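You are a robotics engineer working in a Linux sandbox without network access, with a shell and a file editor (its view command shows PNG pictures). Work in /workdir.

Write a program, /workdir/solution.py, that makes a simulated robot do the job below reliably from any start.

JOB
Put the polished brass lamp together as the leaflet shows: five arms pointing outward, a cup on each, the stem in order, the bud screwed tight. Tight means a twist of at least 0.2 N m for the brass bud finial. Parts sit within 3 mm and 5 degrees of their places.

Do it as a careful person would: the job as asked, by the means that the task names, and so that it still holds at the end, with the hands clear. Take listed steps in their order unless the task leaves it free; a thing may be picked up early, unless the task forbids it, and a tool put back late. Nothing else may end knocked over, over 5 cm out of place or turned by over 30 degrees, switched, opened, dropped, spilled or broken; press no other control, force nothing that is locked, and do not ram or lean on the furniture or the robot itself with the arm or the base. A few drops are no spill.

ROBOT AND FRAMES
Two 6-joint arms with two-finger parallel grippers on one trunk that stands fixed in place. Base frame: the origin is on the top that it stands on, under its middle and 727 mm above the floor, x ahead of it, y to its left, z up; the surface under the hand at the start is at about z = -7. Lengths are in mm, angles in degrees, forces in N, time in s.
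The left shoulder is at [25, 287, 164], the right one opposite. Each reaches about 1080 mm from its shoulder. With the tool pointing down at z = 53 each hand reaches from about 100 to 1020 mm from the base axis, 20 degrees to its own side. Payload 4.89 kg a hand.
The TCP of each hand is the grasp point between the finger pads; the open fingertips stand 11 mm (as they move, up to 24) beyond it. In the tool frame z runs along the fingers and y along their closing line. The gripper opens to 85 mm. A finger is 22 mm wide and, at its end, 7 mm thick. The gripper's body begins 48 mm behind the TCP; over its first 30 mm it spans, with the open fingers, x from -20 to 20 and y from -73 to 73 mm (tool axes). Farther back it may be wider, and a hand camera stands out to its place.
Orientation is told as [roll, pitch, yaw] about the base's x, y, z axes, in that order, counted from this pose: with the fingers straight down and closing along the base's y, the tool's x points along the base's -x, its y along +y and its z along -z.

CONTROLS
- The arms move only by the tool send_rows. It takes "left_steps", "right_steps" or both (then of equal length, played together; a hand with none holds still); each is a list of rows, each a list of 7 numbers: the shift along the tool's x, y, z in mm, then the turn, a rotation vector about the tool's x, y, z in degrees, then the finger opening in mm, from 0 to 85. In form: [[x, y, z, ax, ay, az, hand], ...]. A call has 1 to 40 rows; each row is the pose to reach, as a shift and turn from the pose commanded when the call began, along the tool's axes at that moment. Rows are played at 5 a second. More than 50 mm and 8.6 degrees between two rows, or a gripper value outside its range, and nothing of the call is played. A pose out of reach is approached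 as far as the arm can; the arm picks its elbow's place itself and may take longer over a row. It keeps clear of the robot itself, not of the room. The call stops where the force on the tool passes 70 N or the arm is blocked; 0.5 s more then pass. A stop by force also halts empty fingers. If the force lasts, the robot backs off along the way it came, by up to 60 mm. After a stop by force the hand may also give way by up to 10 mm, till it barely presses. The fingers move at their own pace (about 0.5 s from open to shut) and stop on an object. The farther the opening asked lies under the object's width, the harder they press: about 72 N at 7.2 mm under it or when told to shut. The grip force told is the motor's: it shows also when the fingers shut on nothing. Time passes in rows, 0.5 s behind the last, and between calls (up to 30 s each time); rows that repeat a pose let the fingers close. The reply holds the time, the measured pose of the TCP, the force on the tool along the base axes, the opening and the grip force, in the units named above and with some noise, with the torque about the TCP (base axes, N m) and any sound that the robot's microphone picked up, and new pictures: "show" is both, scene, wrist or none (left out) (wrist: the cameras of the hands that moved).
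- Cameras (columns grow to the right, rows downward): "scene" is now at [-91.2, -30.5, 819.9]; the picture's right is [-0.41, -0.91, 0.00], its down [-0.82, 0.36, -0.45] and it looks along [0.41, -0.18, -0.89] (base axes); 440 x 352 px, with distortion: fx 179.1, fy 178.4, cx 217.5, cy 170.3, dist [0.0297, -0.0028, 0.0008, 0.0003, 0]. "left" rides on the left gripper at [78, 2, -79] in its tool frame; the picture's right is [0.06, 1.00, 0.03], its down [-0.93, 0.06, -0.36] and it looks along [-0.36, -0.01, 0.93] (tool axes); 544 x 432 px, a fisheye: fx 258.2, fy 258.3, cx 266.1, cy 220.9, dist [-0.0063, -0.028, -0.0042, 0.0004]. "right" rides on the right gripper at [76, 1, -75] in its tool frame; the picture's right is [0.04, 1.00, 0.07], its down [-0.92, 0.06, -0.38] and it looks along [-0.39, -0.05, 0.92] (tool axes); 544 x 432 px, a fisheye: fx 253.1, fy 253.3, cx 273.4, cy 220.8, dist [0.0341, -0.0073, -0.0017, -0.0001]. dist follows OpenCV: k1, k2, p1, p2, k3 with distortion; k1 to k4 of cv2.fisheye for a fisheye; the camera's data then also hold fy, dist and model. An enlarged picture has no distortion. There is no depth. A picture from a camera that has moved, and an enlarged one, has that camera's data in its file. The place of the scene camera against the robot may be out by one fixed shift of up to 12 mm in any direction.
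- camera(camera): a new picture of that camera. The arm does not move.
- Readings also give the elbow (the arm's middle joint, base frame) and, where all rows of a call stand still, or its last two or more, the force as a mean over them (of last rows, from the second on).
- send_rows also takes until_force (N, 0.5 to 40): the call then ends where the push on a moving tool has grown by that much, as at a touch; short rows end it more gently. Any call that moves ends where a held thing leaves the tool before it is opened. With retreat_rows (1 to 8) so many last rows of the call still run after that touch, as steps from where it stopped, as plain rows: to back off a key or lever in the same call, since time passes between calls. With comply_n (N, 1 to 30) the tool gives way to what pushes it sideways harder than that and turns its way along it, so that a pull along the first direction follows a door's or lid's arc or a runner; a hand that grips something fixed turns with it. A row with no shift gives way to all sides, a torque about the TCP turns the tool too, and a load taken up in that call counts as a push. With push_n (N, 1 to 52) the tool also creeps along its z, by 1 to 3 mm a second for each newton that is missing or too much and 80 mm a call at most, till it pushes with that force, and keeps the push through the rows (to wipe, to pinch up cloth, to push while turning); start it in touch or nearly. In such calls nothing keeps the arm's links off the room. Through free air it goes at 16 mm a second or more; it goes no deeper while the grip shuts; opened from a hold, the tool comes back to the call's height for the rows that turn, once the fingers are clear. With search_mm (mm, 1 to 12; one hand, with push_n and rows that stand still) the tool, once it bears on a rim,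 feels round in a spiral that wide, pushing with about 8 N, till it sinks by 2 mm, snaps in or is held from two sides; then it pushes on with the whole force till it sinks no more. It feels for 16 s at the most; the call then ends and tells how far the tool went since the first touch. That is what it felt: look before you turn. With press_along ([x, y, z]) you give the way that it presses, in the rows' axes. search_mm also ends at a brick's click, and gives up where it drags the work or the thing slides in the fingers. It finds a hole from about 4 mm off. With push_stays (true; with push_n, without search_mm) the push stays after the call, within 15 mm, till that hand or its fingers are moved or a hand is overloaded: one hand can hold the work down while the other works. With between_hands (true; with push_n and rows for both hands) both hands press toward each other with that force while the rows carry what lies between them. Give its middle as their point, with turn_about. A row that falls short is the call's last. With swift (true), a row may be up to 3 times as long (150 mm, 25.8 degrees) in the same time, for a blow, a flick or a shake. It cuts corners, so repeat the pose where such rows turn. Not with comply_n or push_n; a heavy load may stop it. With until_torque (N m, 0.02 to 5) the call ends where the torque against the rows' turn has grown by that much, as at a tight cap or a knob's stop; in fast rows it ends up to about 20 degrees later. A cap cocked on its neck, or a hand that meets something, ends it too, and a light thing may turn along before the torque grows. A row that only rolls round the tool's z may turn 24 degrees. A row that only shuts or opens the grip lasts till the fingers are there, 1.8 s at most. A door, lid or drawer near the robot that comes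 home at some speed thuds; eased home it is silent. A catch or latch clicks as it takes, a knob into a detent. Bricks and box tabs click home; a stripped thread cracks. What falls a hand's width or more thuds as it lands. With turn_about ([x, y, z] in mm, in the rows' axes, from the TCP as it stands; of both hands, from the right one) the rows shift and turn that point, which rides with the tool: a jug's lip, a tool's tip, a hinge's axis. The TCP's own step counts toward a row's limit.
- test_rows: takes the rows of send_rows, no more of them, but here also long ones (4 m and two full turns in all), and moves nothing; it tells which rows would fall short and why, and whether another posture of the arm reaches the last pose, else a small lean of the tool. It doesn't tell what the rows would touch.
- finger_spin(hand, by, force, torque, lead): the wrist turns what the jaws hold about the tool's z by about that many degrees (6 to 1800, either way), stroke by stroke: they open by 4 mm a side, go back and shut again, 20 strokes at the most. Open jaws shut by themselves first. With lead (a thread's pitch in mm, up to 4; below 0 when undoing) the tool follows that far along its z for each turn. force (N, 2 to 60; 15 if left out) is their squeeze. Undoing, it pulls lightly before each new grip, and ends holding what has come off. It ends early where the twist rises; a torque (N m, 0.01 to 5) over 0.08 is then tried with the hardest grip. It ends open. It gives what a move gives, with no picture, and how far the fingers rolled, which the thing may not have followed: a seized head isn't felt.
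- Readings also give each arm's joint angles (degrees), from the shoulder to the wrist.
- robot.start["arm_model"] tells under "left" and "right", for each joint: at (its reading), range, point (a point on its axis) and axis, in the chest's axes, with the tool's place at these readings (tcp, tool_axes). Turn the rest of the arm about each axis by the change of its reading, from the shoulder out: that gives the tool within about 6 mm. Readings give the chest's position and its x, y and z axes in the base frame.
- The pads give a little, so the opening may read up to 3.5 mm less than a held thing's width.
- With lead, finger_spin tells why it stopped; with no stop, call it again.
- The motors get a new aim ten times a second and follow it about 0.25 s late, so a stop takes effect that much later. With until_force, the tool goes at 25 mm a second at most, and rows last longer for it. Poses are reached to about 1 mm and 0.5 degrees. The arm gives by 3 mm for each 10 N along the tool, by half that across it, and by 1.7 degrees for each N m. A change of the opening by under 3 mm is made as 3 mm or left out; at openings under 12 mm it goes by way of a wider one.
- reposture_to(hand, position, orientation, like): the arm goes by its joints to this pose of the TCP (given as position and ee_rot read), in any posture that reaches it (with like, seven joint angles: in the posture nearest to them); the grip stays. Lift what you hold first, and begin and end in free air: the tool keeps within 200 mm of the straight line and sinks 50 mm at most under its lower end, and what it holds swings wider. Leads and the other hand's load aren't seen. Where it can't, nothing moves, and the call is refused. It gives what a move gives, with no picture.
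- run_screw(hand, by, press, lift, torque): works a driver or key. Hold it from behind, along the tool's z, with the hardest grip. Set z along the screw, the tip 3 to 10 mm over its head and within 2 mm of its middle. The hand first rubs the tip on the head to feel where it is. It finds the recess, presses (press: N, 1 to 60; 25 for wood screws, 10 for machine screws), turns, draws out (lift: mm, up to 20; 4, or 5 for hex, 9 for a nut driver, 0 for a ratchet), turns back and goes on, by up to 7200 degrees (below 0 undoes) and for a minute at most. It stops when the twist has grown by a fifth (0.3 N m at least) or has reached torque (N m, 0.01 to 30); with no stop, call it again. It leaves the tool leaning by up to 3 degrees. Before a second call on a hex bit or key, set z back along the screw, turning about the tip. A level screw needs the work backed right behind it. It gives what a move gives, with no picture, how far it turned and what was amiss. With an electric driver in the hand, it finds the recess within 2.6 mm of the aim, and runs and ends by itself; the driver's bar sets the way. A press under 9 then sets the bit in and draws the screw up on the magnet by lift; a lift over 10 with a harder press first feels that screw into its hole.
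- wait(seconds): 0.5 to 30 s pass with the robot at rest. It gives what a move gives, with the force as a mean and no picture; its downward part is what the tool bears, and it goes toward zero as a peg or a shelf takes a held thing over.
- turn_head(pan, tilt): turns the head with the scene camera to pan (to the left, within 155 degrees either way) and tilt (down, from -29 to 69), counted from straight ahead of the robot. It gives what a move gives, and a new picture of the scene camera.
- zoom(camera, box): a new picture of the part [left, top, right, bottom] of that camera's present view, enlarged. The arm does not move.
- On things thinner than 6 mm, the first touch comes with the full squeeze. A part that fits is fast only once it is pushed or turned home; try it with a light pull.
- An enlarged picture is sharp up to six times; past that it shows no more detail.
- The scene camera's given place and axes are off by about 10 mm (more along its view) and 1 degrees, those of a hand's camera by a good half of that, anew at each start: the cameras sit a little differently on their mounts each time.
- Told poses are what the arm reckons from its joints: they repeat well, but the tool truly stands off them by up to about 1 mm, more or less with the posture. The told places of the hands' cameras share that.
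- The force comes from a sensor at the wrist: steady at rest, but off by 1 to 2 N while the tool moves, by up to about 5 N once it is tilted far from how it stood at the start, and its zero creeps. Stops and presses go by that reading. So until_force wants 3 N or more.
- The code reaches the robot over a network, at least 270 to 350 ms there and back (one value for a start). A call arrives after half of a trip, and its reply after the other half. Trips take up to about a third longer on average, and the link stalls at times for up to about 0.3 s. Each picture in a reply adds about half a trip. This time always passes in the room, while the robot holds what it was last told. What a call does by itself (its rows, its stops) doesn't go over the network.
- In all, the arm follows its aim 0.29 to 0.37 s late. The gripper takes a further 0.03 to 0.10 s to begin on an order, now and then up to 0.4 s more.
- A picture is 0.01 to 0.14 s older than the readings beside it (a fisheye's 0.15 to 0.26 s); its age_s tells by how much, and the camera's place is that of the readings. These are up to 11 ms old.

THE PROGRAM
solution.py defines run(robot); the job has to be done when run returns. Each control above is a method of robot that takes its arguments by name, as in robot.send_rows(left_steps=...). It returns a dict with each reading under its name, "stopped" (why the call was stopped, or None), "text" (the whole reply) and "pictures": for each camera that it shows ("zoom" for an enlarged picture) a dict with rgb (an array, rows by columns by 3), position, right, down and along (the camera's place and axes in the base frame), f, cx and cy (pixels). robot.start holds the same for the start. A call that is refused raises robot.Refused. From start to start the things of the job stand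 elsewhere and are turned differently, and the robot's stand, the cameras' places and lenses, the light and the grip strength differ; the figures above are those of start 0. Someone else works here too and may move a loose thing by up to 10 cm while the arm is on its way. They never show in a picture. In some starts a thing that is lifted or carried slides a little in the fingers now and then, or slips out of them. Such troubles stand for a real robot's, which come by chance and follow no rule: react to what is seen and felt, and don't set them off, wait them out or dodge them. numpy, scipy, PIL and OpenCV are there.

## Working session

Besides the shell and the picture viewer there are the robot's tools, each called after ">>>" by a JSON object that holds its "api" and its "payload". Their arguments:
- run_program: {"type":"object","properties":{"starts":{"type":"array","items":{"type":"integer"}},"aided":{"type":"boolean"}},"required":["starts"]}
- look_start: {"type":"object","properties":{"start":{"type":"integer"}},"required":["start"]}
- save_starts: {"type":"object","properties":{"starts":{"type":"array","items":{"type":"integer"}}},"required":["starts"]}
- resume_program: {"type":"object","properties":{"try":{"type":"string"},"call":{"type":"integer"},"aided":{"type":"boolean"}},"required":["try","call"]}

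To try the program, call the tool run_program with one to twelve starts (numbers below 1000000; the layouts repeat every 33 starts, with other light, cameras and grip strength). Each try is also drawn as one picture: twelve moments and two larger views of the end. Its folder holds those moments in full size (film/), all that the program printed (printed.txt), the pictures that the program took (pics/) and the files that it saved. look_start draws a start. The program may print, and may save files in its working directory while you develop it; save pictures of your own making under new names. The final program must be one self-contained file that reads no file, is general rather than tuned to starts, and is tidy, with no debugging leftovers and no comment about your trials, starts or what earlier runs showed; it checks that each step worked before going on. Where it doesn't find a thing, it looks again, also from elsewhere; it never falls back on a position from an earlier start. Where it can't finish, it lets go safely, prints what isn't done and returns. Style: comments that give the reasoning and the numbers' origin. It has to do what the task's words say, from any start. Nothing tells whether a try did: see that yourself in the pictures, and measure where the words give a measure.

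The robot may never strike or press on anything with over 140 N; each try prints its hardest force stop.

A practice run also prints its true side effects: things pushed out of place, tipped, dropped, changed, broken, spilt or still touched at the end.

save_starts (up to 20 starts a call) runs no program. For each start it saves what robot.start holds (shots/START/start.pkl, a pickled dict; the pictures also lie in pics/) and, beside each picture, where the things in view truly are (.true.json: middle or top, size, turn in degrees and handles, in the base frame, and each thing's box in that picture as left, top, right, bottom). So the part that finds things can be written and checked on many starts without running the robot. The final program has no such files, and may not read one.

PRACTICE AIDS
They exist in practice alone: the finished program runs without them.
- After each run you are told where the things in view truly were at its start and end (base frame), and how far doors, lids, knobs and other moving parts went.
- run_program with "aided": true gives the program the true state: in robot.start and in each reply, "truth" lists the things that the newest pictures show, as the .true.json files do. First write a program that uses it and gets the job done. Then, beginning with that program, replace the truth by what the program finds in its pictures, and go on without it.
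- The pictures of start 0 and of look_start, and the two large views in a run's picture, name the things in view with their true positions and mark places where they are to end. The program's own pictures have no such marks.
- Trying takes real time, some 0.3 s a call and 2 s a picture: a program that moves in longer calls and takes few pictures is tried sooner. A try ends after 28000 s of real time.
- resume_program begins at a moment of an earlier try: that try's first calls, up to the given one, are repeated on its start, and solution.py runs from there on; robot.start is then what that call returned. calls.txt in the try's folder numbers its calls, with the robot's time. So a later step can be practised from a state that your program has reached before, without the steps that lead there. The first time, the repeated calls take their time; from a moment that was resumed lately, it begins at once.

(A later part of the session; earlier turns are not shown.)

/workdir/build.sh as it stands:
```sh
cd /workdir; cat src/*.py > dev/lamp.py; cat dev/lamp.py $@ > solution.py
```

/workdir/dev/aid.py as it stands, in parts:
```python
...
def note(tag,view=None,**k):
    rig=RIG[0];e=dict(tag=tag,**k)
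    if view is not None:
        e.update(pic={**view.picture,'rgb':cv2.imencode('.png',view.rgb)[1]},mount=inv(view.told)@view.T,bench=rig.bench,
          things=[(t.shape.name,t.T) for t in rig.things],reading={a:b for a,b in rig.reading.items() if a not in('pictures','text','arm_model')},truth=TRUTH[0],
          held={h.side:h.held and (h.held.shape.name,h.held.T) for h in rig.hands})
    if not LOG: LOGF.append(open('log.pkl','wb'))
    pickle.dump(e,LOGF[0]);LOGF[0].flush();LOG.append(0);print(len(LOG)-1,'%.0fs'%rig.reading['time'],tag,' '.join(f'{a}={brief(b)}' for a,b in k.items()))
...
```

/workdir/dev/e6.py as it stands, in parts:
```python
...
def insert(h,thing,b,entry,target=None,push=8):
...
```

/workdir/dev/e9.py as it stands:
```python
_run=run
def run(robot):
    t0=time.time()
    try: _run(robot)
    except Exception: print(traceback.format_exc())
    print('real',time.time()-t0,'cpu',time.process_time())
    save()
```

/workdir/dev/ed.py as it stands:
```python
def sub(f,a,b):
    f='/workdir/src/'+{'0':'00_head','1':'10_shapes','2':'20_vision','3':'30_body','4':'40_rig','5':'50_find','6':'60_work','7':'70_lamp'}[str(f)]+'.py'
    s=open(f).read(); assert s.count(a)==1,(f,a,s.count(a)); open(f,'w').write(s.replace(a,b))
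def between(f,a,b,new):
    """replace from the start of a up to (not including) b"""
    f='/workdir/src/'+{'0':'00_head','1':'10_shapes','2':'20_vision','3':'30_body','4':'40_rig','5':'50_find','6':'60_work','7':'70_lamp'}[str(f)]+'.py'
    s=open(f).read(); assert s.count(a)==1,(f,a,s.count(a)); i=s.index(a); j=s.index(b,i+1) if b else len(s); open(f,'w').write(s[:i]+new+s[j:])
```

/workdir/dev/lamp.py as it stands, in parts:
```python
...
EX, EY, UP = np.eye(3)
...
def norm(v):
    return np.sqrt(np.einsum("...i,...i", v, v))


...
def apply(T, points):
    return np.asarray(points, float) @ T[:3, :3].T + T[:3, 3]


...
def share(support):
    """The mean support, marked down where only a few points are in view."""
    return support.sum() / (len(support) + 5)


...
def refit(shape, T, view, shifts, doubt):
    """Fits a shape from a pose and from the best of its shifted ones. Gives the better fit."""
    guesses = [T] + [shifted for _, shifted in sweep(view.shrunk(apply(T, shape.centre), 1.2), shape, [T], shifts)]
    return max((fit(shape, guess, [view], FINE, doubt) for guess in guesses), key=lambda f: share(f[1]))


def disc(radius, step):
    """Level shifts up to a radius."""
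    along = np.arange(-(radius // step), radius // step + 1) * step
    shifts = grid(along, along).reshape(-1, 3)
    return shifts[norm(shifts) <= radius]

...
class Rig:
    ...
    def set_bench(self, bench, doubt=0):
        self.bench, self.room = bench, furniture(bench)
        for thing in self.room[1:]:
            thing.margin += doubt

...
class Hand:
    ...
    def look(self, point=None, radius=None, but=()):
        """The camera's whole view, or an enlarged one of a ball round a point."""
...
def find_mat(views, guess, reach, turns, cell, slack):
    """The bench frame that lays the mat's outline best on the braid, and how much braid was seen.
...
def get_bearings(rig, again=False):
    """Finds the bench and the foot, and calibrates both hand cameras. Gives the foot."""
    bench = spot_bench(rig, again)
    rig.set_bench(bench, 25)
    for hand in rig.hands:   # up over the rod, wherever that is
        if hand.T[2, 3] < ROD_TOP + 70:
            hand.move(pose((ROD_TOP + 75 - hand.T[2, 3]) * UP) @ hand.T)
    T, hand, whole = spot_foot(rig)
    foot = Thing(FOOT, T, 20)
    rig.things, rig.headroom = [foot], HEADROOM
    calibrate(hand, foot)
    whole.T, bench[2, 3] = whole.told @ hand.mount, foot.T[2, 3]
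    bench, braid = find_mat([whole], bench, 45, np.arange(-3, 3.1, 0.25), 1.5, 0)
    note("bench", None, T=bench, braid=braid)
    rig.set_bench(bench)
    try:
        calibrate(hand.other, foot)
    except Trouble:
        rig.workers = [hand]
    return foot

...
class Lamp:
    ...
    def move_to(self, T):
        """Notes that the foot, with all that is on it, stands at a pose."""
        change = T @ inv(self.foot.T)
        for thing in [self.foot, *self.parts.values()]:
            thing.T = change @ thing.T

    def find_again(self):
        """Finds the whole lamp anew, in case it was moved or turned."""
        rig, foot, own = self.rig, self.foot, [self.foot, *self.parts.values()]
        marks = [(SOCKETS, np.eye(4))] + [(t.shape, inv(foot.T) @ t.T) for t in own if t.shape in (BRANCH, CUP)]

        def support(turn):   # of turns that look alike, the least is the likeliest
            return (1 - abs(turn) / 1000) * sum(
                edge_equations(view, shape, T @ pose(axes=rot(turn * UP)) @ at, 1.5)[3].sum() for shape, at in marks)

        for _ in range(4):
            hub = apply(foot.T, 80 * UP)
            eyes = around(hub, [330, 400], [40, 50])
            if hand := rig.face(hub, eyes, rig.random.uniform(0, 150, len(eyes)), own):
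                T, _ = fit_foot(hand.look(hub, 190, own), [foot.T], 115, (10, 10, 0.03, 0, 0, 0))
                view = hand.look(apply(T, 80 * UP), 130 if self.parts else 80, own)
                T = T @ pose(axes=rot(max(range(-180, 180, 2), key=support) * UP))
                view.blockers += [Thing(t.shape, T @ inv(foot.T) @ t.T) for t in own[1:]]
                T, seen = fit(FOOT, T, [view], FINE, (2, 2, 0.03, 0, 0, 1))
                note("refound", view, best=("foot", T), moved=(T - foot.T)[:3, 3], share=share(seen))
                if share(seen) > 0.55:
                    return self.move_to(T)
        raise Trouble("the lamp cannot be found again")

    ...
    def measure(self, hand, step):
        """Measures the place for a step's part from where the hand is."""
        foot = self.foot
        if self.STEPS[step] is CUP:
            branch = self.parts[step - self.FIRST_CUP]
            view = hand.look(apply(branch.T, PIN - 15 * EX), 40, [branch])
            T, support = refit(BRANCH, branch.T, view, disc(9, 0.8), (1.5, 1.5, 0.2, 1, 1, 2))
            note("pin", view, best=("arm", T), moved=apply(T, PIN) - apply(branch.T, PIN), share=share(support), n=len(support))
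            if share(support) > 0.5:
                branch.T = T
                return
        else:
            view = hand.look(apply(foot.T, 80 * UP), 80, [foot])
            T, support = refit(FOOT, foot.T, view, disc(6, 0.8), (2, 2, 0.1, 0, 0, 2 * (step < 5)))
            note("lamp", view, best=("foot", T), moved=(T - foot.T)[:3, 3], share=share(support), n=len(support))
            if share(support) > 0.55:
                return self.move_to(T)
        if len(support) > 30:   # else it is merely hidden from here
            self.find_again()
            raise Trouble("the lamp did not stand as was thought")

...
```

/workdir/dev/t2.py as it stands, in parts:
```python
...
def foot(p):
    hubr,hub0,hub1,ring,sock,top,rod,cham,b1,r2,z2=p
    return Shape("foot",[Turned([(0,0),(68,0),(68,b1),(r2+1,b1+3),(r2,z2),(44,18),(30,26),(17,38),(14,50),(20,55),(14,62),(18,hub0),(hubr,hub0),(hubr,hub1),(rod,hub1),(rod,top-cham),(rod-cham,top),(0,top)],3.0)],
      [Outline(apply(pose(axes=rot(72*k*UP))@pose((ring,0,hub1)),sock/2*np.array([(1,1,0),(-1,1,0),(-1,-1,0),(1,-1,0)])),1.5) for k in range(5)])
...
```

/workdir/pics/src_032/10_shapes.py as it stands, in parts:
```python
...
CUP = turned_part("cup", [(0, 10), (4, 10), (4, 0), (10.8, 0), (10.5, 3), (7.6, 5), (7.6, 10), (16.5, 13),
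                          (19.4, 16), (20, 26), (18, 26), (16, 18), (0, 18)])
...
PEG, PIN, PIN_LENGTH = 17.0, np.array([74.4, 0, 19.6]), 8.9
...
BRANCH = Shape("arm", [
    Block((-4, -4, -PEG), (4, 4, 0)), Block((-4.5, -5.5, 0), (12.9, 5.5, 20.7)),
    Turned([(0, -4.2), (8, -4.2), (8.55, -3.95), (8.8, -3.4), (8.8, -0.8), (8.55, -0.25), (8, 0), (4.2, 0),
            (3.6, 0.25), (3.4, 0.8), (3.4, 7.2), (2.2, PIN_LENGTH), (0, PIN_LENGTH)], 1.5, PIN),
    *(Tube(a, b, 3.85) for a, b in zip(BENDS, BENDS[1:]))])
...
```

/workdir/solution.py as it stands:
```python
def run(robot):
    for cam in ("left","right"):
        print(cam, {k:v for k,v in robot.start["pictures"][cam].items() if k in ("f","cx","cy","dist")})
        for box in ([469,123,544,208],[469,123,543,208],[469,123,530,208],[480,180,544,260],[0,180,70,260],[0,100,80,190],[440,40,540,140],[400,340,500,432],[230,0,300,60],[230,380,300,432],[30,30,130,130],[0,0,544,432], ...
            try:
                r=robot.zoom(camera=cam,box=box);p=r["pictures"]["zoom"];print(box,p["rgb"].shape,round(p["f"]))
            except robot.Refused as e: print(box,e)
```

```bash
cd /workdir && python3 - <<'E'
import sys; sys.path.insert(0,'dev')
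from ed import *
between(7,'''        foot = self.foot
        if self.STEPS[step] is CUP:''','''        if len(support) > 30:''','''        if self.STEPS[step] is CUP:
            base, point, size = self.parts[step - self.FIRST_CUP], PIN - 15 * EX, 40
            shifts, doubt = disc(9, 0.8), (1.5, 1.5, 0.2, 1, 1, 2)
        else:
            base, point, size = self.foot, 80 * UP, 80
            shifts, doubt = disc(6, 0.8), (2, 2, 0.1, 0, 0, 2 * (self.STEPS[step] is BRANCH))
        view = hand.look(apply(base.T, point), size, [base])
        T, support = refit(base.shape, base.T, view, shifts, doubt)
        moved = apply(T, point) - apply(base.T, point)
        note("lamp" if base is self.foot else "pin", view, best=(base.shape.name, T), moved=moved, share=share(support), n=len(support))
        # A wrong place gets up to 0.4 of the support, and brass before brass little more. A change has to be plain.
        if share(support) > 0.4 + 0.015 * norm(moved):
            if base is self.foot:
                self.move_to(T)
            base.T = T
            return
''')
sub(7,'''        for _ in range(4):
            hub = apply(foot.T, 80 * UP)''','''        for enough in (0.55, 0.52, 0.47, 0.42):   # a wrong place gets up to 0.4 of the support
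            hub = apply(foot.T, 80 * UP)''')
sub(7,'if share(seen) > 0.55:','if share(seen) > enough:')
sub(5,'''    bench, braid = find_mat([whole], bench, 45, np.arange(-3, 3.1, 0.25), 1.5, 0)
    note("bench", None, T=bench, braid=braid)
    rig.set_bench(bench)
''','''    rig.set_bench(find_mat([whole], bench, 45, np.arange(-3, 3.1, 0.25), 1.5, 0)[0])
    note("bench", None, T=rig.bench)
''')
E
sh build.sh dev/aid.py dev/e9.py; cat dev/mm.sh; cat dev/show.sh; cat src/10_shapes.py src/30_body.py
```

```text
export OMP_NUM_THREADS=1 OPENBLAS_NUM_THREADS=1; cd /workdir; v=$1; shift
echo $@ | tr ' ' '\n' | xargs -P2 -I{} timeout 250 python3 dev/m3.py $v {} 2>&1 | cut -c1-700
# usage: show.sh RUN [pattern]
for d in /workdir/runs/$1_start*; do echo "== ${d##*/}"; grep -E "${2:-STOP s|Error|Trouble|together|Giving|^The |leant|sound|heard|^real}" $d/notes.txt | cut -c1-${3:-160} | uniq -c | sed 's/^ *1 //' | head -${4:-14}; done

# ----------------------------------------------------------------------------
# The lamp's parts. Each shape tells its signed distance (for clearance and for
# what hides what) and the edges that a camera at `eye` would see of it.
# ----------------------------------------------------------------------------


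def along_line(a, b, spacing):
    """Evenly spaced edge samples from a to b, as rows of point and tangent."""
    n = max(1, round(norm(b - a) / spacing))
    t = (np.arange(n)[:, None] + 0.5) / n
    return np.hstack([a + t * (b - a), np.tile(unit(b - a), (n, 1))])


class Turned:
    """A solid of revolution about z, from its section as (radius, height)."""

    CELL = 0.2     # mm; resolution of the distance table
    CREASE = 42    # polished brass shows no line where the section bends less

    def __init__(self, section, spacing=2.0, at=(0, 0, 0)):
        self.section, self.spacing, self.at = np.array(section, float), spacing, np.array(at, float)
        step = unit(np.roll(self.section, -1, 0) - self.section)
        self.normals = np.c_[step[:, 1], -step[:, 0]]
        self.sharp = angle(step, np.roll(step, 1, 0)) > self.CREASE
        counts = [max(16, round(2 * np.pi * r / spacing)) if r else 0 for r, _ in self.section]
        self.corner = np.repeat(np.arange(len(counts)), counts)
        turn = np.concatenate([np.linspace(0, 2 * np.pi, n, endpoint=False) for n in counts])
        (r, z), c, s = self.section[self.corner].T, np.cos(turn), np.sin(turn)
        self.outward = np.c_[c, s]
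        self.rings = np.c_[r * c, r * s, z, -s, c, 0 * z]
        self.low = np.array([0, self.section[:, 1].min() - 20])
        self.high = self.section.max(0) + 20
        lines = np.vstack([along_line(*np.insert(pair, 1, 0, 1), 8)[:, :3] for pair in zip(self.section, self.section[1:])])
        self.skin = np.vstack([self.rings[::4, :3], lines]) + self.at

    @cached_property
    def table(self):
        solid = np.zeros(np.ceil((self.high - self.low) / self.CELL).astype(int)[::-1] + 1, np.uint8)
        cv2.fillPoly(solid, [np.round((self.section - self.low) / self.CELL).astype(np.int32)], 1)
        depth = np.maximum(ndimage.distance_transform_edt(solid) - 1, 0)
        return (ndimage.distance_transform_edt(1 - solid) - depth) * self.CELL

    def distance(self, points):
        p = points - self.at
        r, z = np.hypot(p[..., 0], p[..., 1]), p[..., 2]
        rc, zc = np.minimum(r, self.high[0]), np.clip(z, self.low[1], self.high[1])
        near = self.table[((zc - self.low[1]) / self.CELL + 0.5).astype(int), (rc / self.CELL + 0.5).astype(int)]
        # Beyond the table, which ends 20 mm from the solid, this is a close lower bound.
        beyond = np.hypot(r - rc, z - zc)
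        return np.where(beyond > 0, np.sqrt(near ** 2 + beyond * (beyond + 40)), near)

    def edges(self, eye):
        eye = eye - self.at
        (r, z), (nr, nz) = self.section.T, self.normals.T
        offset = nz * (eye[2] - z) - nr * r   # a face is seen where offset + nr * reach > 0
        reach = self.outward @ eye[:2]
        after, before = (offset[i] + nr[i] * reach > 0 for i in (self.corner, self.corner - 1))
        rows = [self.rings[(after != before) | (after & self.sharp[self.corner])]]
        rho = np.hypot(eye[0], eye[1])
        for i in np.flatnonzero(np.abs(offset[:-1]) < np.abs(nr[:-1]) * rho):
            for side in (1, -1):   # the two lines where a cone turns away from the eye
                turn = np.arctan2(eye[1], eye[0]) + side * np.arccos(-offset[i] / (nr[i] * rho))
                ends = [np.array([r[k] * np.cos(turn), r[k] * np.sin(turn), z[k]]) for k in (i, i + 1)]
                rows.append(along_line(*ends, self.spacing))
        return np.vstack(rows) + np.r_[self.at, 0, 0, 0]


class Block:
    def __init__(self, low, high):
        self.low, self.high = np.array(low, float), np.array(high, float)
        self.skin = np.array(list(itertools.product(*zip(self.low, self.high))))

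    @cached_property
    def lines(self):
        return np.vstack([along_line(a, b, 2.0) for a, b in itertools.combinations(self.skin, 2)
                          if np.count_nonzero(a - b) == 1])

    def distance(self, points):
        return box_distance(points, self.low, self.high)

    def edges(self, eye):
        return self.lines


class Tube:
    def __init__(self, a, b, radius):
        self.a, self.b, self.radius = np.array(a, float), np.array(b, float), radius
        self.line = along_line(self.a, self.b, 2.5)
        self.skin = np.vstack([end + radius * side * np.eye(3) for end in (self.a, self.b) for side in (1, -1)])

    def distance(self, points):
        return segment_distance(points, self.a, self.b) - self.radius

    def edges(self, eye):
        side = np.r_[self.radius * unit(np.cross(self.b - self.a, eye - self.a)), 0, 0, 0]
        return np.vstack([self.line + side, self.line - side])


class Outline:
    """A closed line on a face, such as the mouth of a socket."""

    def __init__(self, corners, spacing):
        self.lines = np.vstack([along_line(a, b, spacing) for a, b in zip(corners, np.roll(corners, -1, 0))])

    def edges(self, eye):
        return self.lines


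class Shape:
    """A part: its solids, the lines on them, and a ball (centre, radius) round it."""

    def __init__(self, name, solids, outlines=()):
        self.name, self.solids, self.outlines = name, solids, list(outlines)
        self.skin = np.vstack([s.skin for s in solids])
        self.centre = (self.skin.min(0) + self.skin.max(0)) / 2
        if len(solids) == 1 and isinstance(solids[0], Turned):
            self.centre[:2] = 0
        self.height, self.radius = self.skin[:, 2].max(), norm(self.skin - self.centre).max()
        self.march = 0.7 + min(1.8 * self.radius, 110) * np.linspace(0, 1, 32) ** 1.7

    def distance(self, points):
        return np.min([s.distance(points) for s in self.solids], 0)

    @lru_cache(256)
    def edges(self, eye):
        """Points and tangents of the edges that the part itself doesn't hide."""
        eye = np.array(eye)
        rows = np.vstack([s.edges(eye) for s in self.solids + self.outlines])
        rays = rows[:, None, :3] + self.march[:, None] * unit(eye - rows[:, :3])[:, None]
        rows = rows[self.distance(rays).min(1) > -0.3]
        # Rings seen edge on fall on one line, which must count only once.
        seen_at = unit(rows[:, :3] - eye) * norm(self.centre - eye)
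        rows = rows[np.sort(np.unique((seen_at / 1.3).round(), axis=0, return_index=True)[1])]
        return rows[:, :3], rows[:, 3:]


def turned_part(name, section):
    return Shape(name, [Turned(section)])


# Sections measured on enlarged side views. Each part's origin is the middle of
# the face that it stands on in the finished lamp.
BORE = 4.6
BELL = turned_part("bell", [(BORE, 0), (20, 0), (20, 9), (15.5, 13), (10.8, 22.5), (13, 26), (BORE, 26)])
BALL = turned_part("ball", [(BORE, 0), (11, 0), (16, 4), (19, 10), (19, 18), (16, 24), (11, 28), (BORE, 28)])
COLUMN = turned_part("column", [(BORE, 0), (15, 0), (15, 8), (10, 11), (10, 22), (13, 26), (10, 30), (10, 41),
                                (15, 44), (15, 52), (BORE, 52)])
BOWL = turned_part("bowl", [(BORE, 0), (17, 0), (17, 3), (32, 6.3), (44, 16), (47, 18), (44, 18), (32, 9),
                            (11, 5.5), (10, 8), (10, 34), (BORE, 34)])
COLLAR = turned_part("collar", [(BORE, 0), (11, 0), (16, 3), (16, 13), (11, 16), (BORE, 16)])
BUD = turned_part("bud", [(0, 16), (4.2, 16), (4.2, 0), (14, 0), (14, 12.3), (7.8, 16), (8.2, 20.5), (14, 28),
                          (15, 35), (11.3, 45), (5.5, 55.5), (0, 64.3)])
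CUP = turned_part("cup", [(0, 10), (4, 10), (4, 0), (10.8, 0), (10.5, 3), (7.6, 5), (7.6, 10), (16.5, 13),
                          (19.4, 16), (20, 26), (18, 26), (16, 18), (0, 18)])

# The foot: a hub with five square sockets, and the rod with its threaded tip.
HUB_TOP, ROD_TOP, SOCKET_RING, SOCKET = 98.0, 266.6, 30.0, 8.5
MOUTHS = [Outline(apply(pose(axes=rot(72 * k * UP)) @ pose((SOCKET_RING, 0, HUB_TOP)),
                        SOCKET / 2 * np.array([(1, 1, 0), (-1, 1, 0), (-1, -1, 0), (1, -1, 0)])), 1.5)
          for k in range(5)]
FOOT = Shape("foot", [Turned(
    [(0, 0), (68, 0), (68, 5.8), (60, 9), (58, 14), (44, 20), (30, 30), (18, 42), (15, 52), (21, 58), (15, 66),
     (22, 76), (43, 76), (43, HUB_TOP), (3.9, HUB_TOP), (3.9, ROD_TOP - 0.9), (3, ROD_TOP), (0, ROD_TOP)], 3.0)], MOUTHS)
PLAIN_FOOT = Shape("foot", FOOT.solids)
SOCKETS = Shape("sockets", [Tube(HUB_TOP * UP, ROD_TOP * UP, 3.9)], MOUTHS)   # all that shows how the foot is turned

# One of the lamp's five arms, called a branch here to tell it from the robot's:
# a square peg under a block, a bent tube, and a plate with a pin for the cup.
# Its origin is the root of the peg, and x points outward.
PEG, PIN, PIN_LENGTH = 17.0, np.array([74.4, 0, 19.6]), 8.9
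BENDS = [(12.7, 0, 11.4), (24.1, 0, 8.4), (34.5, 0, -6.7), (48.2, 0, -14.5), (63.7, 0, -10.8), (74.4, 0, 2.3),
         (74.4, 0, 15.6)]
BRANCH = Shape("arm", [
    Block((-4, -4, -PEG), (4, 4, 0)), Block((-4.5, -5.5, 0), (12.9, 5.5, 20.7)),
    Turned([(0, -4.2), (8, -4.2), (8.55, -3.95), (8.8, -3.4), (8.8, -0.8), (8.55, -0.25), (8, 0), (4.2, 0),
            (3.6, 0.25), (3.4, 0.8), (3.4, 7.2), (2.2, PIN_LENGTH), (0, PIN_LENGTH)], 1.5, PIN),
    *(Tube(a, b, 3.85) for a, b in zip(BENDS, BENDS[1:]))])


class Balls:
    """A solid made of balls, given as rows of centre and radius."""

    def __init__(self, rows):
        self.rows = rows
        self.skin = np.vstack([rows[:, :3] + rows[:, 3:], rows[:, :3] - rows[:, 3:]])

    def distance(self, points):
        batches = np.array_split(points.reshape(-1, 3), 1 + points.size // 6000)   # keeps the memory small
        gaps = [(cdist(batch, self.rows[:, :3]) - self.rows[:, 3]).min(1) for batch in batches]
        return np.concatenate(gaps).reshape(points.shape[:-1])


class Thing:
    """A shape at a pose. `margin` is how far out that pose may be; `grip` tells how it is held, if it is."""

    def __init__(self, shape, T=np.eye(4), margin=0.0, grip=None):
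        self.shape, self.T, self.margin, self.grip = shape, T, margin, grip

    @property
    def centre(self):
        return apply(self.T, self.shape.centre)

    @property
    def skin(self):
        return apply(self.T, self.shape.skin)

    @property
    def axis(self):
        return self.T[:3, 2]

    @property
    def pegged(self):
        """Whether it is a branch that stands in a hole."""
        return self.shape is BRANCH and angle(self.axis, UP) < 15

    def distance(self, points):
        return self.shape.distance(into(self.T, points)) - self.margin

    def hides(self, eye, points):
        """Which of the points it keeps from the eye: each ray walks on by its distance from it."""
        ray, length = unit(points - eye), norm(points - eye)
        middle = ray @ (self.centre - eye)
        half = np.sqrt(np.maximum((self.shape.radius + self.margin) ** 2 - norm(self.centre - eye) ** 2
                                  + middle ** 2, 0))
        gone, end = np.maximum(middle - half, 0), np.minimum(middle + half, length - 1.5)
        hidden, walking = np.zeros(len(points), bool), np.flatnonzero(gone < end)
        for _ in range(24):
            if len(walking):
                free = self.distance(eye + gone[walking, None] * ray[walking])
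                hidden[walking] = free < 0.1
                gone[walking] += np.maximum(free, 1)
                walking = walking[~hidden[walking] & (gone[walking] < end[walking])]
        return hidden

# ----------------------------------------------------------------------------
# The robot's body. Lengths are those of robot.start["arm_model"] for the right
# arm; the left one is its mirror image.
# ----------------------------------------------------------------------------

SHOULDER = np.array([60.0, -420.0, 164.1])
UPPER_ARM, FOREARM, SIDE_STEP, WRIST, TOOL_LENGTH = 425.0, 392.0, 134.0, 100.0, 242.0
MIRROR = {"right": np.eye(4), "left": np.diag([1.0, -1, 1, 1])}
# The joints' ranges, less a reserve, and short of the stretched elbow and the aligned wrist.
JOINT_LOW, JOINT_HIGH = np.array([[-165, -90, 14, -61, 16, -170], [165, 107, 156, 268, 164, 170]], float)


def balls(a, b, radius):
    """A row of overlapping balls from a to b."""
    count = int(np.ceil(norm(np.subtract(b, a)) / (0.9 * radius))) + 1
    return np.c_[np.linspace(a, b, count), np.full(count, float(radius))]


def both_sides(rows):
    return np.vstack([rows, rows * (1, -1, 1, 1)])


# Balls round each link in its own frame. The arm's girths are those at which it touches things, which is
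# well outside its tubes and hubs. The farther out a link, the more is added: 10 mm at the wrist, 2 on the hand.
LINKS = [np.vstack([balls((0, 0, -15), (0, 0, 15), 80), balls((0, 68, 10), (0, 135, 0), 80)]),
         np.vstack([balls((0, 136, 30), (0, 136, 55), 86), balls((0, 138, 110), (0, 138, 340), 58),
                    balls((0, 115, 406), (0, 155, 406), 91)]),
         np.vstack([balls((0, 15, 0), (0, 15, 30), 84), balls((0, 7, 70), (0, 7, 392), 72),
                    balls((0, 60, 392), (0, 100, 392), 52)]),
         balls((-20, 0, 0), (60, 0, 0), 52),
         np.vstack([balls((0, 0, -262), (0, 0, -160), 50), balls((0, 0, -135), (0, 0, -115), 43),
                    balls((0, -20, -86), (0, 20, -86), 26),                                     # palm
                    *(balls((x, -18, -58), (x, 18, -58), 11) for x in (-11, 0, 11)),
                    balls((48, 0, -112), (60, 0, -106), 17), balls((72, 0, -97), (88, 0, -95), 23),   # camera
                    both_sides(balls((-41, 8, -93), (-41, 8, -108), 17))])]                     # cable box


def fingertip(opening):
    """How far the fingertips stand beyond the TCP: they swing on links 57 mm long."""
    return np.sqrt(57.0 ** 2 - (opening / 2 - 5) ** 2) - 32.5


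def finger_balls(opening):
    y, z = opening / 2, fingertip(opening)
    across = [(11, y + dy, z, 0) for dy in (0, 7.5)]                                 # the tip's corners
    across += [(7.5, y + 3.8, z - dz, 3.8) for dz in np.linspace(3.8, 34, 6)]        # pad
    across += [(3, y + 9.5, z - 11, 5.5), (3, y + 11, z - 21, 6.5), (5, y + 14, z - 33, 8),   # its back
               (6, y + 22, z - 49, 11), (13, y + 7.5, z - 45, 7.5)]                  # knuckles
    across += [(12, y + 7.5 + t * (5.7 - y), z - 45 - t * (z + 32.5), 9) for t in (0.25, 0.5, 0.75)]
    across += [(4, y + 25 + t * (35 - y), z - 51 - t * (z + 29), 13) for t in (0.33, 0.67, 1)]
    return both_sides(np.array([(x, y, z, r) for half, y, z, r in across
                                for x in np.linspace(-half, half, 2 if half < 7 else 3)]))


def link_frames(side, q):
    """The frames of the five LINKS for joint angles q (..., 6); the last is the tool's."""
    def turn(axis, by, at=(0, 0, 0)):
        return pose(at, rot(np.multiply.outer(by.ravel(), axis)).reshape(by.shape + (3, 3)))

    q = np.moveaxis(q, -1, 0)
    frames = [turn(UP, q[0], SHOULDER)]
    for joint in (turn(EY, q[1]), turn(EY, q[2], UPPER_ARM * UP), turn(EY, -q[3], (0, SIDE_STEP, FOREARM)),
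                  turn(EX, 90 - q[4], WRIST * EX) @ pose(axes=DOWN) @ turn(UP, q[5], TOOL_LENGTH * UP)):
        frames.append(frames[-1] @ joint)
    frames = [MIRROR[side] @ frame for frame in frames]
    return frames[:-1] + [frames[-1] @ MIRROR[side]]


def joints_for(side, T):
    """Joint angles for tool poses, with the elbow up as at the start; NaN where out of reach."""
    T = MIRROR[side] @ T @ MIRROR[side]
    along = T[..., :3, 2]
    wrist = T[..., :3, 3] - TOOL_LENGTH * along - SHOULDER
    ahead = np.sqrt(np.maximum(wrist[..., 0] ** 2 + wrist[..., 1] ** 2 - SIDE_STEP ** 2, 0))
    pan = np.arctan2(wrist[..., 1], wrist[..., 0]) - np.arctan2(SIDE_STEP, ahead)
    forward = np.stack([np.cos(pan), np.sin(pan), 0 * pan], -1)
    sideways = np.einsum("...i,...ij", np.cross(UP, forward), T[..., :3, :3])   # in the tool's axes
    pitch = np.arctan2(-np.sum(along * forward, -1), -along[..., 2])
    x, z = ahead - WRIST * np.cos(pitch), wrist[..., 2] + WRIST * np.sin(pitch)
    elbow = np.arccos(np.clip((x * x + z * z - UPPER_ARM ** 2 - FOREARM ** 2) / (2 * UPPER_ARM * FOREARM), -1, 1))
    lift = np.arctan2(x, z) - np.arctan2(FOREARM * np.sin(elbow), UPPER_ARM + FOREARM * np.cos(elbow))
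    q = np.degrees(np.stack([(pan + np.pi) % (2 * np.pi) - np.pi, lift, elbow, lift + elbow - pitch,
                             np.arccos(np.clip(sideways[..., 2], -1, 1)),
                             np.arctan2(sideways[..., 0], sideways[..., 1])], -1))
    # With the wrist nearly over the shoulder, the first joint would whip round.
    reached = np.all((q >= JOINT_LOW) & (q <= JOINT_HIGH), -1) & (ahead > 60)
    return np.where(reached[..., None], q, np.nan)


def carried(frames, rows):
    """Balls that ride on a frame, or on each of a stack of frames."""
    centres = rows[:, :3] @ np.swapaxes(frames[..., :3, :3], -1, -2) + frames[..., None, :3, 3]
    return np.concatenate([centres, np.broadcast_to(rows[:, 3:], centres.shape[:-1] + (1,))], -1)


# What stands fixed in the base frame: the arms' pedestals and the scene camera's mast.
TRUNK = Thing(Shape("trunk", [Tube((0, 0, 0), (0, 0, 45), 50), Block((-115, -35, 70), (78, 35, 110)),
                              Tube((0, 0, 100), (-105, 0, 550), 28), Tube((-105, 0, 550), (-160, 0, 800), 36),
                              Tube((-170, 0, 840), (-110, 0, 830), 85)]), margin=4)
PEDESTAL = Shape("pedestal", [Tube((0, 0, 40), (0, 0, 50), 96)])
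PEDESTALS = {side: Thing(PEDESTAL, pose(apply(MIRROR[side], SHOULDER * (1, 1, 0))), 3) for side in HANDS}
```

```bash
cd /workdir && cp -r src pics/src_036 && sh dev/mm.sh q 6 28 && sh build.sh dev/aid.py dev/e9.py
```

```text
6 ok 18 37s - FOOT [  80. -270.] [  80. -270.]
28 ok 18 51s - [  13. -215.]
```

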